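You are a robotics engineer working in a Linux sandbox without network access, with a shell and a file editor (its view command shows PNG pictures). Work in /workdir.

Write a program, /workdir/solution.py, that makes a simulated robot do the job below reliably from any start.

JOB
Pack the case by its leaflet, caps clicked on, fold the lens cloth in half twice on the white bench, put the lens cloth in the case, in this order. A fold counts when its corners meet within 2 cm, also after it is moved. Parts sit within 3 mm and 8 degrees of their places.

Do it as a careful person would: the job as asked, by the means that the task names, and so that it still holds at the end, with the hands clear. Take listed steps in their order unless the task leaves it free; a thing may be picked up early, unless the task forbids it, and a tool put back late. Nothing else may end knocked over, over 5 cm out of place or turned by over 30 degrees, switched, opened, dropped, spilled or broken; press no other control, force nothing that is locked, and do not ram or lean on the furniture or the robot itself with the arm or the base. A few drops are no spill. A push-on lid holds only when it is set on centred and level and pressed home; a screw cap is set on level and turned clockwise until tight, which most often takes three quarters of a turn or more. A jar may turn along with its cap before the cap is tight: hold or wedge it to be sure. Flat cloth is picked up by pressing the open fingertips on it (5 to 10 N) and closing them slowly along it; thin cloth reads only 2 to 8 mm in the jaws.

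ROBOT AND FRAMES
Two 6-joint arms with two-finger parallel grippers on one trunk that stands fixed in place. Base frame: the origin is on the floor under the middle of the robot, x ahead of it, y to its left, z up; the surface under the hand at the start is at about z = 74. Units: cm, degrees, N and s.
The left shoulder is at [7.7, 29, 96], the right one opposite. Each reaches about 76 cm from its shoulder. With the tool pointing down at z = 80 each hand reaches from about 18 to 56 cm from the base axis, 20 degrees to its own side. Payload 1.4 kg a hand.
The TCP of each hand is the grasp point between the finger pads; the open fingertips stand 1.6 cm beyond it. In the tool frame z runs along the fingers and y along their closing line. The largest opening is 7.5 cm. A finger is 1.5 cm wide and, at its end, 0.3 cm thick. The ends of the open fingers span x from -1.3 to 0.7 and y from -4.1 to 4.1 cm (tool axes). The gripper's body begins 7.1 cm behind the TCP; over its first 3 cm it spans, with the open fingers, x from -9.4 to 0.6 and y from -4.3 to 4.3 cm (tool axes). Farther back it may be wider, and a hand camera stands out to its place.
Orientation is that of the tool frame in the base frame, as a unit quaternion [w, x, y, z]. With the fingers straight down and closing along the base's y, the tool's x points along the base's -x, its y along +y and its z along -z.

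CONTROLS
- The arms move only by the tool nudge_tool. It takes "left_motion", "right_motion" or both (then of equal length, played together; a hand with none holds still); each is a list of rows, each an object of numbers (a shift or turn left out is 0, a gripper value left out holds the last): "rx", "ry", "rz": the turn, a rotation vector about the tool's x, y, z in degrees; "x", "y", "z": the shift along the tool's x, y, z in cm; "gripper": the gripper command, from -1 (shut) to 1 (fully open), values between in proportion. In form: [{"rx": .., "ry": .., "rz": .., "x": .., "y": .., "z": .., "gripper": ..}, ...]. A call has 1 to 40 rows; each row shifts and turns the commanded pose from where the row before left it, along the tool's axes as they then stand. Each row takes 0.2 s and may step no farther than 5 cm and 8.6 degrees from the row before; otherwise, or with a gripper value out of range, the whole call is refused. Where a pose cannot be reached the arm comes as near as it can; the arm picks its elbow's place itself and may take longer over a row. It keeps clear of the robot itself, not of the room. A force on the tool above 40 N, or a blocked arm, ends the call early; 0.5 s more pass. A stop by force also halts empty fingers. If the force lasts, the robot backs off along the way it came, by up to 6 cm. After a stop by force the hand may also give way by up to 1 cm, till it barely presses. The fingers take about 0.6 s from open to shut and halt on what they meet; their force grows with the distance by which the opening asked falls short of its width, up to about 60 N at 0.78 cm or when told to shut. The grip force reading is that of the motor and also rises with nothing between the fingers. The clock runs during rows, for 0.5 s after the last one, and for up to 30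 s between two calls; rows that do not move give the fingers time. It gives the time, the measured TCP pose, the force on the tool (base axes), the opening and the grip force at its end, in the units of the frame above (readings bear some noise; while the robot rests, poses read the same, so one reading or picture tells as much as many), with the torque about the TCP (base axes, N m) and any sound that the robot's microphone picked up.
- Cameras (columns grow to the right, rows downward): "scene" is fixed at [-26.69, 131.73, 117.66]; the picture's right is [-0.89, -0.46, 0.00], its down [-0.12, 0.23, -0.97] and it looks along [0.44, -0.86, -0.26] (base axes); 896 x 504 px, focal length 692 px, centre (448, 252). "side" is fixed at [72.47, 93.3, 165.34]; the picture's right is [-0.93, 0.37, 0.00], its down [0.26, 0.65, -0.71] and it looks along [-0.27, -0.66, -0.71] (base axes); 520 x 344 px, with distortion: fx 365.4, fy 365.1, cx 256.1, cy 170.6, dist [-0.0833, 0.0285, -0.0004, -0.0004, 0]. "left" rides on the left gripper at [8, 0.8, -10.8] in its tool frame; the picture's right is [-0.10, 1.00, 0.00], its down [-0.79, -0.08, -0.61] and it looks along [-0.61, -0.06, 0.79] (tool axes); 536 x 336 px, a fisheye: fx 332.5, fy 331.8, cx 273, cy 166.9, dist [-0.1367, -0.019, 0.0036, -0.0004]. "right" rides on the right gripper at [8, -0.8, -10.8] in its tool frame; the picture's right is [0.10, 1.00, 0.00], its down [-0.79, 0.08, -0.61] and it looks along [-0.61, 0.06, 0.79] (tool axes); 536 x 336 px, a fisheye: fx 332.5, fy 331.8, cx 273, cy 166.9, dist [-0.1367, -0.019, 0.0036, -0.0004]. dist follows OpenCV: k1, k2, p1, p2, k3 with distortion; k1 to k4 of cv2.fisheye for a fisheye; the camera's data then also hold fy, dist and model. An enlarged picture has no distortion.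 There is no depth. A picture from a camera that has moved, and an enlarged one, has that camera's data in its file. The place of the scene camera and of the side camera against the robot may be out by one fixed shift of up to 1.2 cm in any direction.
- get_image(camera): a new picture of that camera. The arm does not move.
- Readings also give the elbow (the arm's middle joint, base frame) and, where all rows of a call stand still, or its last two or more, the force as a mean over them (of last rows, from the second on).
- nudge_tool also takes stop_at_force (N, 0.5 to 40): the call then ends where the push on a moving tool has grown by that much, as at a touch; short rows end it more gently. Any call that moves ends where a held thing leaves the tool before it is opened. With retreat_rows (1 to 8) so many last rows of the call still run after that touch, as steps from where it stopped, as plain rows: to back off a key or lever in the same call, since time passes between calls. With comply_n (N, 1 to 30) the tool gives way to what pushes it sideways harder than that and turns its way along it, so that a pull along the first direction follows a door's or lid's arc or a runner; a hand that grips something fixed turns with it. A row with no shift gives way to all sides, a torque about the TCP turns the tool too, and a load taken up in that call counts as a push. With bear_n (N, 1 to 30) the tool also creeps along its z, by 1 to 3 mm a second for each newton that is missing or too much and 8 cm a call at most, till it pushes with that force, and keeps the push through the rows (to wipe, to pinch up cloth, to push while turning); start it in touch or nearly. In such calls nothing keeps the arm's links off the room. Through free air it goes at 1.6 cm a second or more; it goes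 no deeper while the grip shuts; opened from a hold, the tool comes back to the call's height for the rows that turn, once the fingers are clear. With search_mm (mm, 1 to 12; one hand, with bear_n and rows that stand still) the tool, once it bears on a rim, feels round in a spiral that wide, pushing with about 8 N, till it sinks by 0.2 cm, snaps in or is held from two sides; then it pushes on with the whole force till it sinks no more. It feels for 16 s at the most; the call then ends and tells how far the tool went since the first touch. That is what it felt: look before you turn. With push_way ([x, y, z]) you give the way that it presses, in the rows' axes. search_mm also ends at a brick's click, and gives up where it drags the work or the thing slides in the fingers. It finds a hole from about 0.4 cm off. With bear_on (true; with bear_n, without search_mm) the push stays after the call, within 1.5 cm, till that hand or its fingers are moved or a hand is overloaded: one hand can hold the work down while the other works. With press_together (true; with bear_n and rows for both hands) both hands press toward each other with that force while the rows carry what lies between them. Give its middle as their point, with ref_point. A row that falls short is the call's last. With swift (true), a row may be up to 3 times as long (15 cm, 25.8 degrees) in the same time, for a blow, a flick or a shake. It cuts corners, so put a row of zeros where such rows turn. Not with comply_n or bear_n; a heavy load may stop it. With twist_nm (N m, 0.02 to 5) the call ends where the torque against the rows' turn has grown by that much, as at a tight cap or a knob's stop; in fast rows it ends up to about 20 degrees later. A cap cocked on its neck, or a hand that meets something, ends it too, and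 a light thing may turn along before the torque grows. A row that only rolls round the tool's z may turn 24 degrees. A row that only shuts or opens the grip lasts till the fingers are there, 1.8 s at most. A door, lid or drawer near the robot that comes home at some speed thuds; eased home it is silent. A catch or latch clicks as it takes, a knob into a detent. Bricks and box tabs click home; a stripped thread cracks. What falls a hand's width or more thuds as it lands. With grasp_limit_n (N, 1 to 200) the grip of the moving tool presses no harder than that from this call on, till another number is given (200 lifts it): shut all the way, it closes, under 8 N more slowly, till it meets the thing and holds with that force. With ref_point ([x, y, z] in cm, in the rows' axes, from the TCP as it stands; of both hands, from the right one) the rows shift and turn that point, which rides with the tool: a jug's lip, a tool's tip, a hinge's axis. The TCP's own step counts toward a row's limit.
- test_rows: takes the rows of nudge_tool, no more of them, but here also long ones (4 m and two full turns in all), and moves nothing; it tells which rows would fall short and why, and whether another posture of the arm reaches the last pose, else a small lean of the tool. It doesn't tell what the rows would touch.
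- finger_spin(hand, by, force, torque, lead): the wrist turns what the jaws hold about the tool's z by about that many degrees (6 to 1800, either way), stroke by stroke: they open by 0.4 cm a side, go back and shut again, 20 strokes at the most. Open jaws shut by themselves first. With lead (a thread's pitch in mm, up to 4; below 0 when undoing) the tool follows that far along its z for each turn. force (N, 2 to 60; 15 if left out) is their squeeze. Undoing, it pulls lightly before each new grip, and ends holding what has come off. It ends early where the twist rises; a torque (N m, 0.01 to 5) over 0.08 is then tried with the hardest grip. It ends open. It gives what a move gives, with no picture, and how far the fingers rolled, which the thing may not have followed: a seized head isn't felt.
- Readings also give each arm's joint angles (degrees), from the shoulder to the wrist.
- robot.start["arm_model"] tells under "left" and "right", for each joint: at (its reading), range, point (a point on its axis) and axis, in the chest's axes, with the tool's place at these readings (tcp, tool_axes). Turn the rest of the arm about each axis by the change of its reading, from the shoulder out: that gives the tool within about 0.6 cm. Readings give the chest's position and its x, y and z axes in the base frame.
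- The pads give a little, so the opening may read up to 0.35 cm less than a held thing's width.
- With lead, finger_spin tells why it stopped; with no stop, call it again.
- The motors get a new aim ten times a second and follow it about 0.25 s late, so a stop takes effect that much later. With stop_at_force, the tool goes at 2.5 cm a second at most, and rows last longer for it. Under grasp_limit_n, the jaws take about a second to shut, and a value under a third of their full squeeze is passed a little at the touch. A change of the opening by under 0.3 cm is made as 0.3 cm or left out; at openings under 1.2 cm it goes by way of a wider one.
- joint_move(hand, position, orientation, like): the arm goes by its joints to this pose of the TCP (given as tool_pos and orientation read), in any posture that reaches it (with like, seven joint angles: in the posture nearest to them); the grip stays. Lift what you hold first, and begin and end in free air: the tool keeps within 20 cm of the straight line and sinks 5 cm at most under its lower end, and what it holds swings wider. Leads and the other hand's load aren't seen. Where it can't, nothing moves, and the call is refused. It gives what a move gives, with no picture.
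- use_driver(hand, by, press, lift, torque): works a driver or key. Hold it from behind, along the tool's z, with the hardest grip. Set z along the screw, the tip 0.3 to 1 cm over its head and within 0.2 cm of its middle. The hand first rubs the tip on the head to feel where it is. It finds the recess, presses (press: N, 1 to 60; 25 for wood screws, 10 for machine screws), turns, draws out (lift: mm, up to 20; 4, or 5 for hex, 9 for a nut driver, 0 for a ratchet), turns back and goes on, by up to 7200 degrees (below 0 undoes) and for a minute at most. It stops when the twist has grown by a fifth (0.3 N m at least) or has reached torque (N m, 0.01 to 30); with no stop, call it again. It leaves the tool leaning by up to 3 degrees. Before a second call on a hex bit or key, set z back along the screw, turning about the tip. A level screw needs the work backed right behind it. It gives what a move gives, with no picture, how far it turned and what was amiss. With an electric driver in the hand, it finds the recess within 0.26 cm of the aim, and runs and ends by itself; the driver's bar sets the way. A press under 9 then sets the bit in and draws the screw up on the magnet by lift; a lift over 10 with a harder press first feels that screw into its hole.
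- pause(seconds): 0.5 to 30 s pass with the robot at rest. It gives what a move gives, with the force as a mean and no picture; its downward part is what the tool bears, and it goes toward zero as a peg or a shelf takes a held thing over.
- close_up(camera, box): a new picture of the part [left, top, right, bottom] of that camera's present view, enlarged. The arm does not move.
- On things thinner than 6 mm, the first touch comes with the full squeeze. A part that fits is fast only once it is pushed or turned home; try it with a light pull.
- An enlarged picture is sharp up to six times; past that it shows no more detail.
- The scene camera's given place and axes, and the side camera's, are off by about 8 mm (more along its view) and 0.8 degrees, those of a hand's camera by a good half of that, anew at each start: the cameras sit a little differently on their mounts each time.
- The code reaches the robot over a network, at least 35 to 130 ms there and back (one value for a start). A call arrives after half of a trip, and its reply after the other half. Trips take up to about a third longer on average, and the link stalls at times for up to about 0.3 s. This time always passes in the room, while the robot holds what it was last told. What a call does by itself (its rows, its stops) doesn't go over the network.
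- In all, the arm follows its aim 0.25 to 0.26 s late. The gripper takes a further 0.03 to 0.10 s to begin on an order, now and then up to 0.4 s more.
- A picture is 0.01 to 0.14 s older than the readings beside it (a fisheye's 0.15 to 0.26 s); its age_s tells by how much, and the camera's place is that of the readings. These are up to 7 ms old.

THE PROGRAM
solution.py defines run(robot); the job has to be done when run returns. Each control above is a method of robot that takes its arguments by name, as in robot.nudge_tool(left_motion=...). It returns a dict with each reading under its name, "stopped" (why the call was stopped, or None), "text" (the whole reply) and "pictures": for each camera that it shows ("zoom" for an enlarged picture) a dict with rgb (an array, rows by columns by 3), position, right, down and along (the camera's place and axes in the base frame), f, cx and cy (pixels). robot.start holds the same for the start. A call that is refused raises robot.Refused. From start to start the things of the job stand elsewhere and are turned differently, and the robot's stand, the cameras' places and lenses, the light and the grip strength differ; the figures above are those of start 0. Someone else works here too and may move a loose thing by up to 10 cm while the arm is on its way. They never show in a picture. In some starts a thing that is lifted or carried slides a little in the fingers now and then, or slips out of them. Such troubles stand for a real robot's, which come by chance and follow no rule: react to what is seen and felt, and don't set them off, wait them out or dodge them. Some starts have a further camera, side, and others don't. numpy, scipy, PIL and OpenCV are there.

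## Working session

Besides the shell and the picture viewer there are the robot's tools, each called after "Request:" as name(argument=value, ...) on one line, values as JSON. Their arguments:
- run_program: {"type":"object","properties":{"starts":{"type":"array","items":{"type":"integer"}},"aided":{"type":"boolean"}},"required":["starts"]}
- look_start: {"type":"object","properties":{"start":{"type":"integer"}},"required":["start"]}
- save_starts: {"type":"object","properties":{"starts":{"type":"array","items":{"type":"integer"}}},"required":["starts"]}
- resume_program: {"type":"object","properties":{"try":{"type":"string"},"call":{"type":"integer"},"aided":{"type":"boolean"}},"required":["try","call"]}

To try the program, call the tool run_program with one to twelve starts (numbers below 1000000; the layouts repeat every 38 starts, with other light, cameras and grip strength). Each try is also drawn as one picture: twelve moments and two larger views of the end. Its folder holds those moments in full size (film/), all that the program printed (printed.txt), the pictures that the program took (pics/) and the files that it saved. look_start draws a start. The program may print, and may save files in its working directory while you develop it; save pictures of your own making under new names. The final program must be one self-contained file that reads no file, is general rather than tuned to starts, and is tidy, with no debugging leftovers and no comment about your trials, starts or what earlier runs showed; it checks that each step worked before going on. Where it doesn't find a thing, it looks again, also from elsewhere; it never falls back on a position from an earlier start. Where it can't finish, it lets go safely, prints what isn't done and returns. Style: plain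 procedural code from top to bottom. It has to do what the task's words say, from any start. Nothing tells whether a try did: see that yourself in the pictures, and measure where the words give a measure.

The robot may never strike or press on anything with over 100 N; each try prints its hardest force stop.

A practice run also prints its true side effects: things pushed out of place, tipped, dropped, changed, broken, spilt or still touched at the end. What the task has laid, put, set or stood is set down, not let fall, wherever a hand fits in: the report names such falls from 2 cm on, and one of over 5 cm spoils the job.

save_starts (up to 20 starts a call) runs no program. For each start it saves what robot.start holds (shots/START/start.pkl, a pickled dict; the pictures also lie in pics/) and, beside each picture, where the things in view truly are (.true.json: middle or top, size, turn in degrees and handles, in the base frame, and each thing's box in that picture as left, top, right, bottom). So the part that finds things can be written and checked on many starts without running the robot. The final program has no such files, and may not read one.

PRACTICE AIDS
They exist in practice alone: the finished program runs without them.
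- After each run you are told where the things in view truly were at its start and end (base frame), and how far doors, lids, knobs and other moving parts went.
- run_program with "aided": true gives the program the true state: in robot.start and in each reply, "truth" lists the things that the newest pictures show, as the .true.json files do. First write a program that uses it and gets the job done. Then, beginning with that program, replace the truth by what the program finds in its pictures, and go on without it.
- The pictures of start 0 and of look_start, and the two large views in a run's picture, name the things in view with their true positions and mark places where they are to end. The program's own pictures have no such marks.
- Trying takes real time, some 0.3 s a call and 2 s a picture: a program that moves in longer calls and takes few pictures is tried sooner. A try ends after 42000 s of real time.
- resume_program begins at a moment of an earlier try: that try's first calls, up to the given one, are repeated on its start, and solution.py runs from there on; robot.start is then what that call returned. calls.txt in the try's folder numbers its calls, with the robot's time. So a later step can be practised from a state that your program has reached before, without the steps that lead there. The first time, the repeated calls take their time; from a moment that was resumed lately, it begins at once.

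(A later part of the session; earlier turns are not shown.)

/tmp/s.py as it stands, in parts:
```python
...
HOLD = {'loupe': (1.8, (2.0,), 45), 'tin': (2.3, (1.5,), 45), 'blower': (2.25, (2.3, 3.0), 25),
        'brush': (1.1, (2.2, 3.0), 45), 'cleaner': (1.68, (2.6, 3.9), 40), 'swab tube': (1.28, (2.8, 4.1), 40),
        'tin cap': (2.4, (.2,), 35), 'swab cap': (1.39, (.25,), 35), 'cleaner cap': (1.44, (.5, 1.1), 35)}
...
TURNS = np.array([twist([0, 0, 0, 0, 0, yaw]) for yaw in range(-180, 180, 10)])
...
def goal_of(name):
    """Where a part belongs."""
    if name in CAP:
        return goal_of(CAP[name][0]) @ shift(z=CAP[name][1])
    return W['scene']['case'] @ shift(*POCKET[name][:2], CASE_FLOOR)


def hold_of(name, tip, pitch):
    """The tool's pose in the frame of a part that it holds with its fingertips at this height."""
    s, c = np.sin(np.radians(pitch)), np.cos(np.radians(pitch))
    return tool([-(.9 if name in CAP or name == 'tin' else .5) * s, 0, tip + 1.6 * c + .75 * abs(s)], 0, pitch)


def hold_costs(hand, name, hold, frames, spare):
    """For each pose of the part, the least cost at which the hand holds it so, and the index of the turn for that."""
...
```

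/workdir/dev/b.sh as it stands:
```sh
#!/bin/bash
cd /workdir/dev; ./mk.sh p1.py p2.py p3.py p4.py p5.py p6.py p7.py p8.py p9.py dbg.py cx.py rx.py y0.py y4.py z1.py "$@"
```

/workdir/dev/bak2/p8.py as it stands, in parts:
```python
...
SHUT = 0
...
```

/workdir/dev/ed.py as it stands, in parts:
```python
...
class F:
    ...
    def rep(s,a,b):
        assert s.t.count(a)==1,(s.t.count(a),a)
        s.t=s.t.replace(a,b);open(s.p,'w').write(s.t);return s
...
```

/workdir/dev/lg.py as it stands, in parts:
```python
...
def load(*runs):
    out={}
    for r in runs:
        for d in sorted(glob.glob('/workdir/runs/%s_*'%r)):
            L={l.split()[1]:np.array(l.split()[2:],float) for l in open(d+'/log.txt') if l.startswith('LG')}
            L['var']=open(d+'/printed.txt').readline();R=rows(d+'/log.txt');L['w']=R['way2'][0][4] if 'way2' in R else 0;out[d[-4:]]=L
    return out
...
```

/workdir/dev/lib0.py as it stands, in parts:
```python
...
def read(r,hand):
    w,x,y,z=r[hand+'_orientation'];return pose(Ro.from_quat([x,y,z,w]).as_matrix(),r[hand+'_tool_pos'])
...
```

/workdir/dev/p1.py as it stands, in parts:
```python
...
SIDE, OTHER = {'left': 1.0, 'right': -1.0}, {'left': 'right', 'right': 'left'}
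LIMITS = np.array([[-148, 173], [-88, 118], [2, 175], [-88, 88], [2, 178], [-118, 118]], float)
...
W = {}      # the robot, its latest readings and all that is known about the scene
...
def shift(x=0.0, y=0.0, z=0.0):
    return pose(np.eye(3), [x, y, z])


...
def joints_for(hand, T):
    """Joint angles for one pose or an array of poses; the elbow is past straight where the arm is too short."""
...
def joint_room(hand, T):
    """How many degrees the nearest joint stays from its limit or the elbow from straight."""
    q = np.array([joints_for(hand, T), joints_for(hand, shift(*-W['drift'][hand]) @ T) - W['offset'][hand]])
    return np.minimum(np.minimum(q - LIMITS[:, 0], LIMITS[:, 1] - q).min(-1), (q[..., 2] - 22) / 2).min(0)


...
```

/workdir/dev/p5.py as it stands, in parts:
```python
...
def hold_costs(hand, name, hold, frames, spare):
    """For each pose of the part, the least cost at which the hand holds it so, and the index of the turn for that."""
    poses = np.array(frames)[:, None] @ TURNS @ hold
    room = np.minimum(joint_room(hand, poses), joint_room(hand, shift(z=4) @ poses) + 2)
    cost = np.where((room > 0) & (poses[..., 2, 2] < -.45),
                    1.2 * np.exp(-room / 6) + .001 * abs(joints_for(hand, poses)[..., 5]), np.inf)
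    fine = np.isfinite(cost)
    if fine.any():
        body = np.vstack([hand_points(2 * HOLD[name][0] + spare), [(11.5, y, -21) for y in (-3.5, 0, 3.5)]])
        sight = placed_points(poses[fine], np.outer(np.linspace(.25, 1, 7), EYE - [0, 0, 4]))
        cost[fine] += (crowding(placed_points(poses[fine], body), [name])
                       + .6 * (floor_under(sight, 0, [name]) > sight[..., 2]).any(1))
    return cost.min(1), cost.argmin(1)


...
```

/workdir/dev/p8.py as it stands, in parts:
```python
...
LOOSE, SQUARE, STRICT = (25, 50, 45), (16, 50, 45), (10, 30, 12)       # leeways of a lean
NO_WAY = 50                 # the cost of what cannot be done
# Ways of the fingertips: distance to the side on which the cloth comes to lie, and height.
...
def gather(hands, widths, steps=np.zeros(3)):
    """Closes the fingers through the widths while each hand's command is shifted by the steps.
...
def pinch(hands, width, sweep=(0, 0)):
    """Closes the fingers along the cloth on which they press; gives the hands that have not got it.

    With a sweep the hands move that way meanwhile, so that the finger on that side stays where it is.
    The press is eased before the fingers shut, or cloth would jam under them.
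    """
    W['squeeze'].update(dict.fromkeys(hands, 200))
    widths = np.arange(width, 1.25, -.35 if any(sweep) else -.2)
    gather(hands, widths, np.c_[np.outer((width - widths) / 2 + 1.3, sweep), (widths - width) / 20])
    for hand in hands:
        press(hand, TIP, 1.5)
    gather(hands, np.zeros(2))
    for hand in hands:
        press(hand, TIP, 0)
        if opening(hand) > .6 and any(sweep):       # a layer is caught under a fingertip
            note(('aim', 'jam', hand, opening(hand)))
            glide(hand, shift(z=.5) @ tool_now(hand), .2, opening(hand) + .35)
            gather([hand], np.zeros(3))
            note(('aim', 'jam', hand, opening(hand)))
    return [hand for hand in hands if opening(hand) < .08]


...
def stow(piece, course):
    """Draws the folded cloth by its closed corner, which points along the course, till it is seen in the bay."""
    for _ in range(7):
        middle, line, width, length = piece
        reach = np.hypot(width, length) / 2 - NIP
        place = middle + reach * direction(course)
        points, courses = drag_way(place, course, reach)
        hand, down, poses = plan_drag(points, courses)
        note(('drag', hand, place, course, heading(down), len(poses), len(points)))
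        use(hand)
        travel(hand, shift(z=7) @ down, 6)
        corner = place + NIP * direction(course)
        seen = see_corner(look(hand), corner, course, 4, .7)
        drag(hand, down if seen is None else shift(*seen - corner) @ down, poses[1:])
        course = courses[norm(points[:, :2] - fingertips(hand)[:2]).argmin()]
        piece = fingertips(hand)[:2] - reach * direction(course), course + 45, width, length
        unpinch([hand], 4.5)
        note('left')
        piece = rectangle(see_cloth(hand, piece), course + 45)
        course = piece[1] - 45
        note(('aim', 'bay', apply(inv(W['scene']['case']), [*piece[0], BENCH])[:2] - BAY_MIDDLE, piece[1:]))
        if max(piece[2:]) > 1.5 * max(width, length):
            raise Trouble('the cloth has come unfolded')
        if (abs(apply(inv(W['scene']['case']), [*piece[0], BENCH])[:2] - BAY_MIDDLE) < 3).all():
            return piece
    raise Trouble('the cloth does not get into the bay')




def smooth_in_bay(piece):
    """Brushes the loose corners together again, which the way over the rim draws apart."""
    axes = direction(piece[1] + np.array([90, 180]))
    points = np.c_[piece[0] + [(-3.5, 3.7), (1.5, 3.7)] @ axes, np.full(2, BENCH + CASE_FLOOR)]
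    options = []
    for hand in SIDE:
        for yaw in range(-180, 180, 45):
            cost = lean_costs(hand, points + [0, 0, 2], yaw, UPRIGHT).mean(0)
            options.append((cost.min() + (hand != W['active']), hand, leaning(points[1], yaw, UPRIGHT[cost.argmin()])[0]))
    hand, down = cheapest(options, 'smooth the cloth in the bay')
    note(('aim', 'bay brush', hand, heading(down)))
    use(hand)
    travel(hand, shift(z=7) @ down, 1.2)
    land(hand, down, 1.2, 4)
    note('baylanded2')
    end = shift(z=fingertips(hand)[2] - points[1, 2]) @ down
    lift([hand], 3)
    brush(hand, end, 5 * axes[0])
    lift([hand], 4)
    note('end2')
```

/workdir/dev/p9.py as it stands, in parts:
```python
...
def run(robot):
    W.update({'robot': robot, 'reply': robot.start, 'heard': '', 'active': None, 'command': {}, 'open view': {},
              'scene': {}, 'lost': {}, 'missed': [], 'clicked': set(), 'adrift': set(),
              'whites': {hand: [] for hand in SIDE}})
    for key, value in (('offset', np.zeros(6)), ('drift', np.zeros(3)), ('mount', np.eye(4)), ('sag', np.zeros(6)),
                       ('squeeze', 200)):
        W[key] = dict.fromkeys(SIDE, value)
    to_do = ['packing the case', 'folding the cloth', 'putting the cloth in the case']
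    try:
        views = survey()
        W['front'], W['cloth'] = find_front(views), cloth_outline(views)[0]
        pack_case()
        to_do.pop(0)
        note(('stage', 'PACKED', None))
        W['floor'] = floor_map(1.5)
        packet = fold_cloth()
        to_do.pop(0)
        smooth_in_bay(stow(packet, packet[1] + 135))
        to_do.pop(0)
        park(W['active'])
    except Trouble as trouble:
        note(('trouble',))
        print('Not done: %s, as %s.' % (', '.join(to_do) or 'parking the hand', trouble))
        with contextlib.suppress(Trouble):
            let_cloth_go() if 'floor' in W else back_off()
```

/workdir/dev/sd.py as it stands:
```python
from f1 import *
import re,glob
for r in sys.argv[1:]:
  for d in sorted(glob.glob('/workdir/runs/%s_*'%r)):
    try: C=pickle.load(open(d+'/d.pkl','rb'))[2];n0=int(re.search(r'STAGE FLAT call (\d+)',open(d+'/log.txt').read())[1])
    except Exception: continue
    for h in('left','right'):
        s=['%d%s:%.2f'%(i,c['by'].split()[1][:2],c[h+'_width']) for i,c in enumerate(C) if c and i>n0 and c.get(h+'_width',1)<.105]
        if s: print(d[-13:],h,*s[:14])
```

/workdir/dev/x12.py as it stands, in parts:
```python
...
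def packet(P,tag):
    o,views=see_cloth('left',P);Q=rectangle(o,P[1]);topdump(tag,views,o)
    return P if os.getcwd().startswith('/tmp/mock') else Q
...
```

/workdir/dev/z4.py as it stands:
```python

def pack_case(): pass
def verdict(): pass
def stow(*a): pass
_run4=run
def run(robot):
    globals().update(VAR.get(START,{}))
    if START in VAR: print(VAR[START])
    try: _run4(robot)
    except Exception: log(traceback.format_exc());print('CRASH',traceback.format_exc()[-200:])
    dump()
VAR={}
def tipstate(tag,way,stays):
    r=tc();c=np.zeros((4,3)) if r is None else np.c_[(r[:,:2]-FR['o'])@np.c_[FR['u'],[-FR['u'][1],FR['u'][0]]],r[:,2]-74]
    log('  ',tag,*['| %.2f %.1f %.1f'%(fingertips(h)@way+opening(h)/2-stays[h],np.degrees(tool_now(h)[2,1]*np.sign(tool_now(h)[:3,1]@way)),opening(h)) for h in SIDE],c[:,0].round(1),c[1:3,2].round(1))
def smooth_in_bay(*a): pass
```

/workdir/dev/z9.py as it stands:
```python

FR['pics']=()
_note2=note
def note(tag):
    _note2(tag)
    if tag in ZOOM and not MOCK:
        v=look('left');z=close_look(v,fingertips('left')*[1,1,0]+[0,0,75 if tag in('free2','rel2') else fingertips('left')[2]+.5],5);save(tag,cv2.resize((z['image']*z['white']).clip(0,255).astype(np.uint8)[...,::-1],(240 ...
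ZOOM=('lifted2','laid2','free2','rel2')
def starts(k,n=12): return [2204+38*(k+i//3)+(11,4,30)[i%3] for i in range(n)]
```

```bash
cd /workdir/dev; sed -i "s/c\['by'\].split()\[1\]\[:2\]/c.get('by','? ?').split()[1][:2]/" sd.py; python3 sd.py 109 110 112 113 114 115 116 117 118 119; cat rx.py | head -30; cat > se.py <<'EOF'
import pickle,sys
exec(''.join(open(f'/workdir/dev/p{i}.py').read() for i in range(1,10)))
def note(*a): pass
V,w,C=pickle.load(open('/workdir/runs/119_start4319/d.pkl','rb'));W.update(w);W.update(active='left',missed=[])
np.set_printoptions(precision=1,suppress=True,linewidth=200)
for name in('swab cap','cleaner cap'):
  print(name,goal_of(name)[:3,3],W['scene'][name][:3,3],W['offset'])
  for hand in SIDE:
    for pitch in (41,46,50,54,58,62,66):
        hold=hold_of(name,HOLD[name][1][0],pitch)
        r=[]
        for T in (W['scene'][name],goal_of(name)):
            poses=T@TURNS@hold;room=joint_room(hand,poses);r+=[room.max(),joint_room(hand,shift(z=4)@poses).max(),hold_costs(hand,name,hold,[T],.7)[0][0]]
        print(hand,pitch,np.array(r),joints_for(hand,poses[room.argmax()]))
print(LIMITS)
EOF
python3 se.py; grep -n "def joint_room" -A12 p1.py
```

```text
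114_start3766 left 63pi:0.00 64pi:0.00 65pi:0.00 66?:0.00 67?:0.00 68gl:0.00 69gl:0.00 70mo:0.00 71le:0.00
114_start3811 left 96pi:0.00 97pi:0.00 98pi:0.00 99gl:0.00 100gl:0.00 101mo:0.00 102le:0.00
114_start3811 right 58pi:0.00 59pi:0.00 60pi:0.00 61gl:0.00 62gl:0.00 63mo:0.00 64le:0.00
115_start3944 left 72pi:0.00 73pi:0.00 74pi:0.00 75gl:0.00 76gl:0.00 77mo:0.00 78le:0.00
115_start3944 right 163pi:0.00 164pi:0.00 165pi:0.00 166gl:0.00 167gl:0.00 168?:0.00 169mo:0.00 170le:0.00
115_start4020 left 74pi:0.00 75pi:0.00 76pi:0.00 77gl:0.00 78gl:0.00 79mo:0.00 80le:0.00
118_start4266 left 852pi:0.10 853pi:0.10 854pi:0.10 855gl:0.08 856gl:0.08 857mo:0.07 858mo:0.07 859mo:0.07 860mo:0.07 861mo:0.07 862mo:0.07 863mo:0.07
119_start4310 left 476pi:0.06 477pi:0.06 478pi:0.06 479gl:0.06 480gl:0.06
119_start4316 right 512pi:0.00 513pi:0.00 514pi:0.00 515gl:0.00 516gl:0.00
119_start4325 right 543pi:0.00 544pi:0.00 545pi:0.00 546gl:0.00 547gl:0.00
def resume(robot,run):
    begin(robot);_,S,_=pickle.load(open(f'/workdir/runs/{run}/d.pkl','rb'));W.update(S);W['front']=W['scene']['case'][0,3]-28.3
    for h in SIDE: anchor(h,read_pose(h))
    for h in SIDE:
        W['open view'][h]=look(h)
def state(tag,hands=SIDE,pic=False):
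    true_cloth(tag,pic);log('   tips',*[fingertips(h) for h in hands],*[opening(h) for h in hands],*[np.array(W['reply'][h+'_wrist_force']) for h in hands])
159:def joint_room(hand, T):
160-    """How many degrees the nearest joint stays from its limit or the elbow from straight."""
161-    q = np.array([joints_for(hand, T), joints_for(hand, shift(*-W['drift'][hand]) @ T) - W['offset'][hand]])
162-    return np.minimum(np.minimum(q - LIMITS[:, 0], LIMITS[:, 1] - q).min(-1), (q[..., 2] - 22) / 2).min(0)
163-
164-
165-def jacobian(hand, q, T):
166-    """Shift and turn of the frame T, in its own axes, for one degree of each joint."""
167-    _, points, axes = chain(hand, q)
168-    return np.vstack([(np.radians(np.cross(axes, T[:3, 3] - points)) @ T[:3, :3]).T, (axes @ T[:3, :3]).T])
169-
170-
171-def read_pose(hand):Traceback (most recent call last):
  File "/workdir/dev/se.py", line 7, in <module>
    print(name,goal_of(name)[:3,3],W['scene'][name][:3,3],W['offset'])
                                   ~~~~~~~~~~^^^^^^
KeyError: 'swab cap'
```

```bash
cd /workdir/dev; sed -i "s/W.update(active='left',missed=\[\])/W.update(active='left',missed=[]);W['scene']['swab cap']=shift(42.3,-4.8,74)/" se.py; python3 se.py; sed -n 255,359p p6.py
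```

```text
swab cap [68.8 -2.  80.3] [42.3 -4.8 74. ] {'left': array([-0.3,  0.2,  0. ,  0.1, -0.8, -2.2]), 'right': array([-0.8,  0.5,  0.9, -5.7, -0.4, -0.1])}
left 41 [ 42.7  42.1   0.4 -50.8 -60.7   inf] [ 26.6  82.5 -46.8  42.8  87.5  -2.9]
left 46 [ 45.4  45.1   0.4 -22.7 -31.3   inf] [ 26.5  83.5 -18.8  36.8  87.2  -2.7]
left 50 [ 47.4  47.2   0.4 -11.  -14.7   inf] [26.4 84.5  1.8 31.8 87.  -2.6]
left 54 [49.2 49.2  4.6  2.9 -4.7  inf] [26.3 77.8 30.  18.3 86.7 -2.4]
left 58 [ 48.5  50.2 154.   10.6   8.9   0.6] [26.3 72.2 44.3  5.6 86.5 -2.2]
left 62 [  47.3   49.6 4982.2   15.2   14.2    0.6] [26.2 69.4 53.1 -4.4 86.3 -2. ]
left 66 [44.9 46.8  inf 18.5 18.   inf] [ 26.1  68.   59.5 -13.5  86.1  -1.7]
right 41 [ 48.9  48.5   0.4 -50.2 -59.1   inf] [ 24.6  82.2 -22.5  43.1  93.3   3.8]
right 46 [ 49.1  49.4   0.4 -22.3 -30.    inf] [24.7 83.3  4.6 37.1 93.7  3.5]
right 50 [ 49.3  49.2   0.4 -10.9 -14.2   inf] [24.8 74.3 34.2 21.6 94.   3.3]
right 54 [47.7 47.8  4.6  3.  -2.2  inf] [24.9 69.  47.6  9.5 94.3  3.1]
right 58 [ 45.3  45.  154.   10.3   8.9   0.8] [25.  66.1 56.4 -0.4 94.6  2.9]
right 62 [  43.1   42.6 4982.3   14.7   14.     1. ] [25.1 64.5 63.2 -9.5 94.8  2.6]
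right 66 [34.9 40.4  inf 17.9 17.7  inf] [ 25.2  63.7  68.5 -18.   95.1   2.3]
cleaner cap [68.8 -8.2 80.5] [46.6  1.5 74. ] {'left': array([-0.3,  0.2,  0. ,  0.1, -0.8, -2.2]), 'right': array([-0.8,  0.5,  0.9, -5.7, -0.4, -0.1])}
left 41 [  43.6   43.     0.2  -95.1 -105.3    inf] [ 31.4  82.5 -91.1  42.7  90.7   0.8]
left 46 [ 46.4  46.    0.2 -65.4 -74.4   inf] [ 31.5  83.5 -61.6  36.8  90.8   0.8]
left 50 [ 48.3  48.1   0.2 -43.5 -51.4   inf] [ 31.5  84.4 -39.8  31.8  90.8   0.7]
left 54 [ 50.1  50.1   2.  -23.4 -30.1   inf] [ 31.5  85.6 -19.8  26.7  90.9   0.7]
left 58 [ 49.2  50.8  67.  -12.6 -15.3   inf] [31.5 86.8 -1.8 21.4 91.   0.6]
left 62 [  47.9   49.2 2166.7   -4.5   -6.5    inf] [31.5 86.1 18.3 13.6 91.   0.5]
left 66 [42.9 46.   inf  7.2  6.1  inf] [31.6 78.3 37.5 -1.8 91.1  0.5]
right 41 [ 38.2  37.8   0.2 -19.6 -28.5   inf] [19.1 81.5  8.8 43.7 89.6 -0.4]
right 46 [ 41.2  40.9   0.2  -6.2 -10.2   inf] [19.1 68.5 42.6 22.9 89.6 -0.4]
right 50 [43.2 43.2  0.2  8.1  5.1  0.9] [19.  64.  53.9 12.1 89.6 -0.4]
right 54 [45.  45.2  2.  13.9 12.3  0.6] [19.  61.2 62.3  2.5 89.5 -0.3]
right 58 [45.8 47.  67.  18.1 17.   0.6] [19.  59.4 69.  -6.4 89.5 -0.3]
right 62 [  45.1   47.5 2166.7   21.2   20.6    0.6] [ 19.   58.4  74.5 -14.9  89.5  -0.3]
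right 66 [43.4 45.4  inf 23.8 23.5  inf] [ 19.   58.1  79.  -23.1  89.4  -0.2]
[[-148.  173.]
 [ -88.  118.]
 [   2.  175.]
 [ -88.   88.]
 [   2.  178.]
 [-118.  118.]]
        try:
            set_down(hand, name, plan_stand(hand, name))
            return True
        except Trouble:
            note(('trouble',))
            W['scene'][name] = tool_now(hand) @ W['grip']
            if not holds(hand, name):
                return False
            glide(hand, shift(z=3) @ tool_now(hand), 1)
    foot = apply(tool_now(hand) @ W['grip'], part_points(name))
    glide(hand, shift(z=(floor_under(foot, 0, [name]) - foot[:, 2]).max()) @ tool_now(hand), .5)
    return False


def let_go(hand, name):
    """Eases the arm, opens the fingers as far as there is room and lifts them off the part."""
    press(hand, np.eye(4), 0)
    T, widths = tool_now(hand), 2 * HOLD[name][0] + np.array([.9, 1.4, 2])
    costs = np.array([crowding(apply(T, hand_points(width)), [name]) for width in widths])
    set_fingers(hand, [widths[costs <= costs[0] + .1].max()] * 2)
    W['squeeze'][hand] = 200
    glide(hand, T @ shift(z=-np.clip((W['scene'][name][2, 3] + height_of(name) + 2.5 - T[2, 3]) / -T[2, 2], 5, 8)), 1)


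def seated(name):
    if name not in W['scene'] or name in CAP and name not in W['clicked']:
        return False
    off = between(goal_of(name), W['scene'][name])
    return norm(off[:2]) < .4 and abs(off[2]) < .25 and norm(off[3:5]) < 6.5


def review(hand, name):
    """Looks whether the part just put in, and those before it, sit in their places."""
    W['scene'][name] = goal_of(name)
    views = watch(hand, name)
    for other in ORDER:
        if other == name or seated(other) or other in W['clicked'] and other not in W['scene']:
            goal = goal_of(other)
            _, share, count, _ = fit(views, other, goal, IN_CASE / 6, (.15, .1))
            note(('review', other, share, count))
            W['scene'][other] = goal
            if other == name or share < .6 and count > 60:
                guesses = [goal @ twist([0, 0, rise, *tilt * direction(way), 0])
                           for rise, tilt in ((.7, 20), (1, 45)) for way in range(0, 360, 60)]
                seen = see_part(views, other, [goal, goal @ shift(z=1.3)] + guesses, IN_CASE)
                note(('seat', other, seen))
                if seen is None:
                    lose(other)
                else:
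                    W['scene'][other] = seen


def move_part(name):
    """Takes a part to its place or nearer to it. If that goes amiss, it is stood on the bench or sought anew."""
    for cap in W['clicked']:
        if CAP[cap][0] == name:
            W['scene'].pop(cap, None)
    hand, hold, W['scene'][name], end = plan_move(name)
    use(hand)
    W['heard'], there = '', False
    try:
        there = pick(hand, name, hold)
        if not there:
            raise Trouble('the %s was not taken' % name)
        if end[2, 3] > BENCH:
            insert(hand, name, end)
            if name in CAP:
                click_on(hand, name)
        else:
            set_down(hand, name, end)
    except Trouble:
        note(('trouble',))
        W['missed'].append((name, hand, heading(hold)[1]))
        if holds(hand, name):
            there = put_aside(hand, name)
        elif W['squeeze'][hand] < 200:
            there, W['scene'][name] = False, tool_now(hand) @ W['grip']
    let_go(hand, name)
    if norm((W['scene'][name] - goal_of(name))[:2, 3]) < 1.5:
        review(hand, name)
    elif not there:
        lose(name)


def pack_case():
    """Puts the parts in and the caps on, in the leaflet's order, till all are seen in their places."""
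    tries = dict.fromkeys(ORDER, 0)
    while not all(map(seated, ORDER)):
        unplaced = [name for name in ORDER if not seated(name)]
        name = next((name for name in unplaced if name not in {*W['scene'], *W['clicked']} and tries[name] < 3), unplaced[0])
        tries[name] += 1
        if tries[name] > 14:
            raise Trouble('the %s does not get into its place' % name)
        try:
            if name in W['scene']:
                move_part(name)
            else:
                find_again(name)
        except Trouble:
            note(('trouble',))
            tries[name] += 2
            lose(name)
            back_off()
```

```bash
cd /workdir/dev; cp p8.py p8_v20.py; python3 - <<'EOF'
from ed import F
f=F('p8.py')
f.t=f.t[:f.t.index('\n\ndef smooth_in_bay')]
f.rep("""BAY_MIDDLE) < 3).all():
            return piece
""","""BAY_MIDDLE) < 3).all():
            return
""")
f.t=f.t.replace('< .08','< EMPTY').replace('< .06','< EMPTY')
f.rep("NO_WAY = 50 ","EMPTY = .03                 # shut fingers that read less than this hold nothing\nSHUT = 0\nNO_WAY = 50 ")
f.rep("    gather(hands, np.zeros(2))\n","    gather(hands, np.full(2, SHUT * any(sweep)))\n")
f.rep("            gather([hand], np.zeros(3))\n","            gather([hand], np.full(3, SHUT))\n")
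f=F('p9.py');f.rep("        smooth_in_bay(stow(packet, packet[1] + 135))\n","        stow(packet, packet[1] + 135)\n")
f=F('p5.py');f.rep("""    cost = np.where((room > 0) & (poses[..., 2, 2] < -.45),
                    1.2 * np.exp(-room / 6) + .001""","""    cost = np.where((room > -4) & (poses[..., 2, 2] < -.45),
                    1.2 * np.exp(-room / 6) + 3 * (room < 0) + .001""")
EOF
sed -i '$ d' z4.py; grep -n "EMPTY" p8.py | wc -l; cat > v.py <<'EOF'
S=[4332+k for k in (4,7,9,11,16,22,26,28,30,31,33,34)]
VAR={s:dict(SHUT=(.3,.38)[i%2]) for i,s in enumerate(S)}
EOF
./b.sh z4.py z9.py v.py; python3 -c "exec(open('v.py').read());print(S)"; timeout 550 python3 mock.py 11 | tail -3
```

```text
6
[4336, 4339, 4341, 4343, 4348, 4354, 4358, 4360, 4362, 4363, 4365, 4366]
MOCK 11 done 95 calls 235 s sim 56 s real
```

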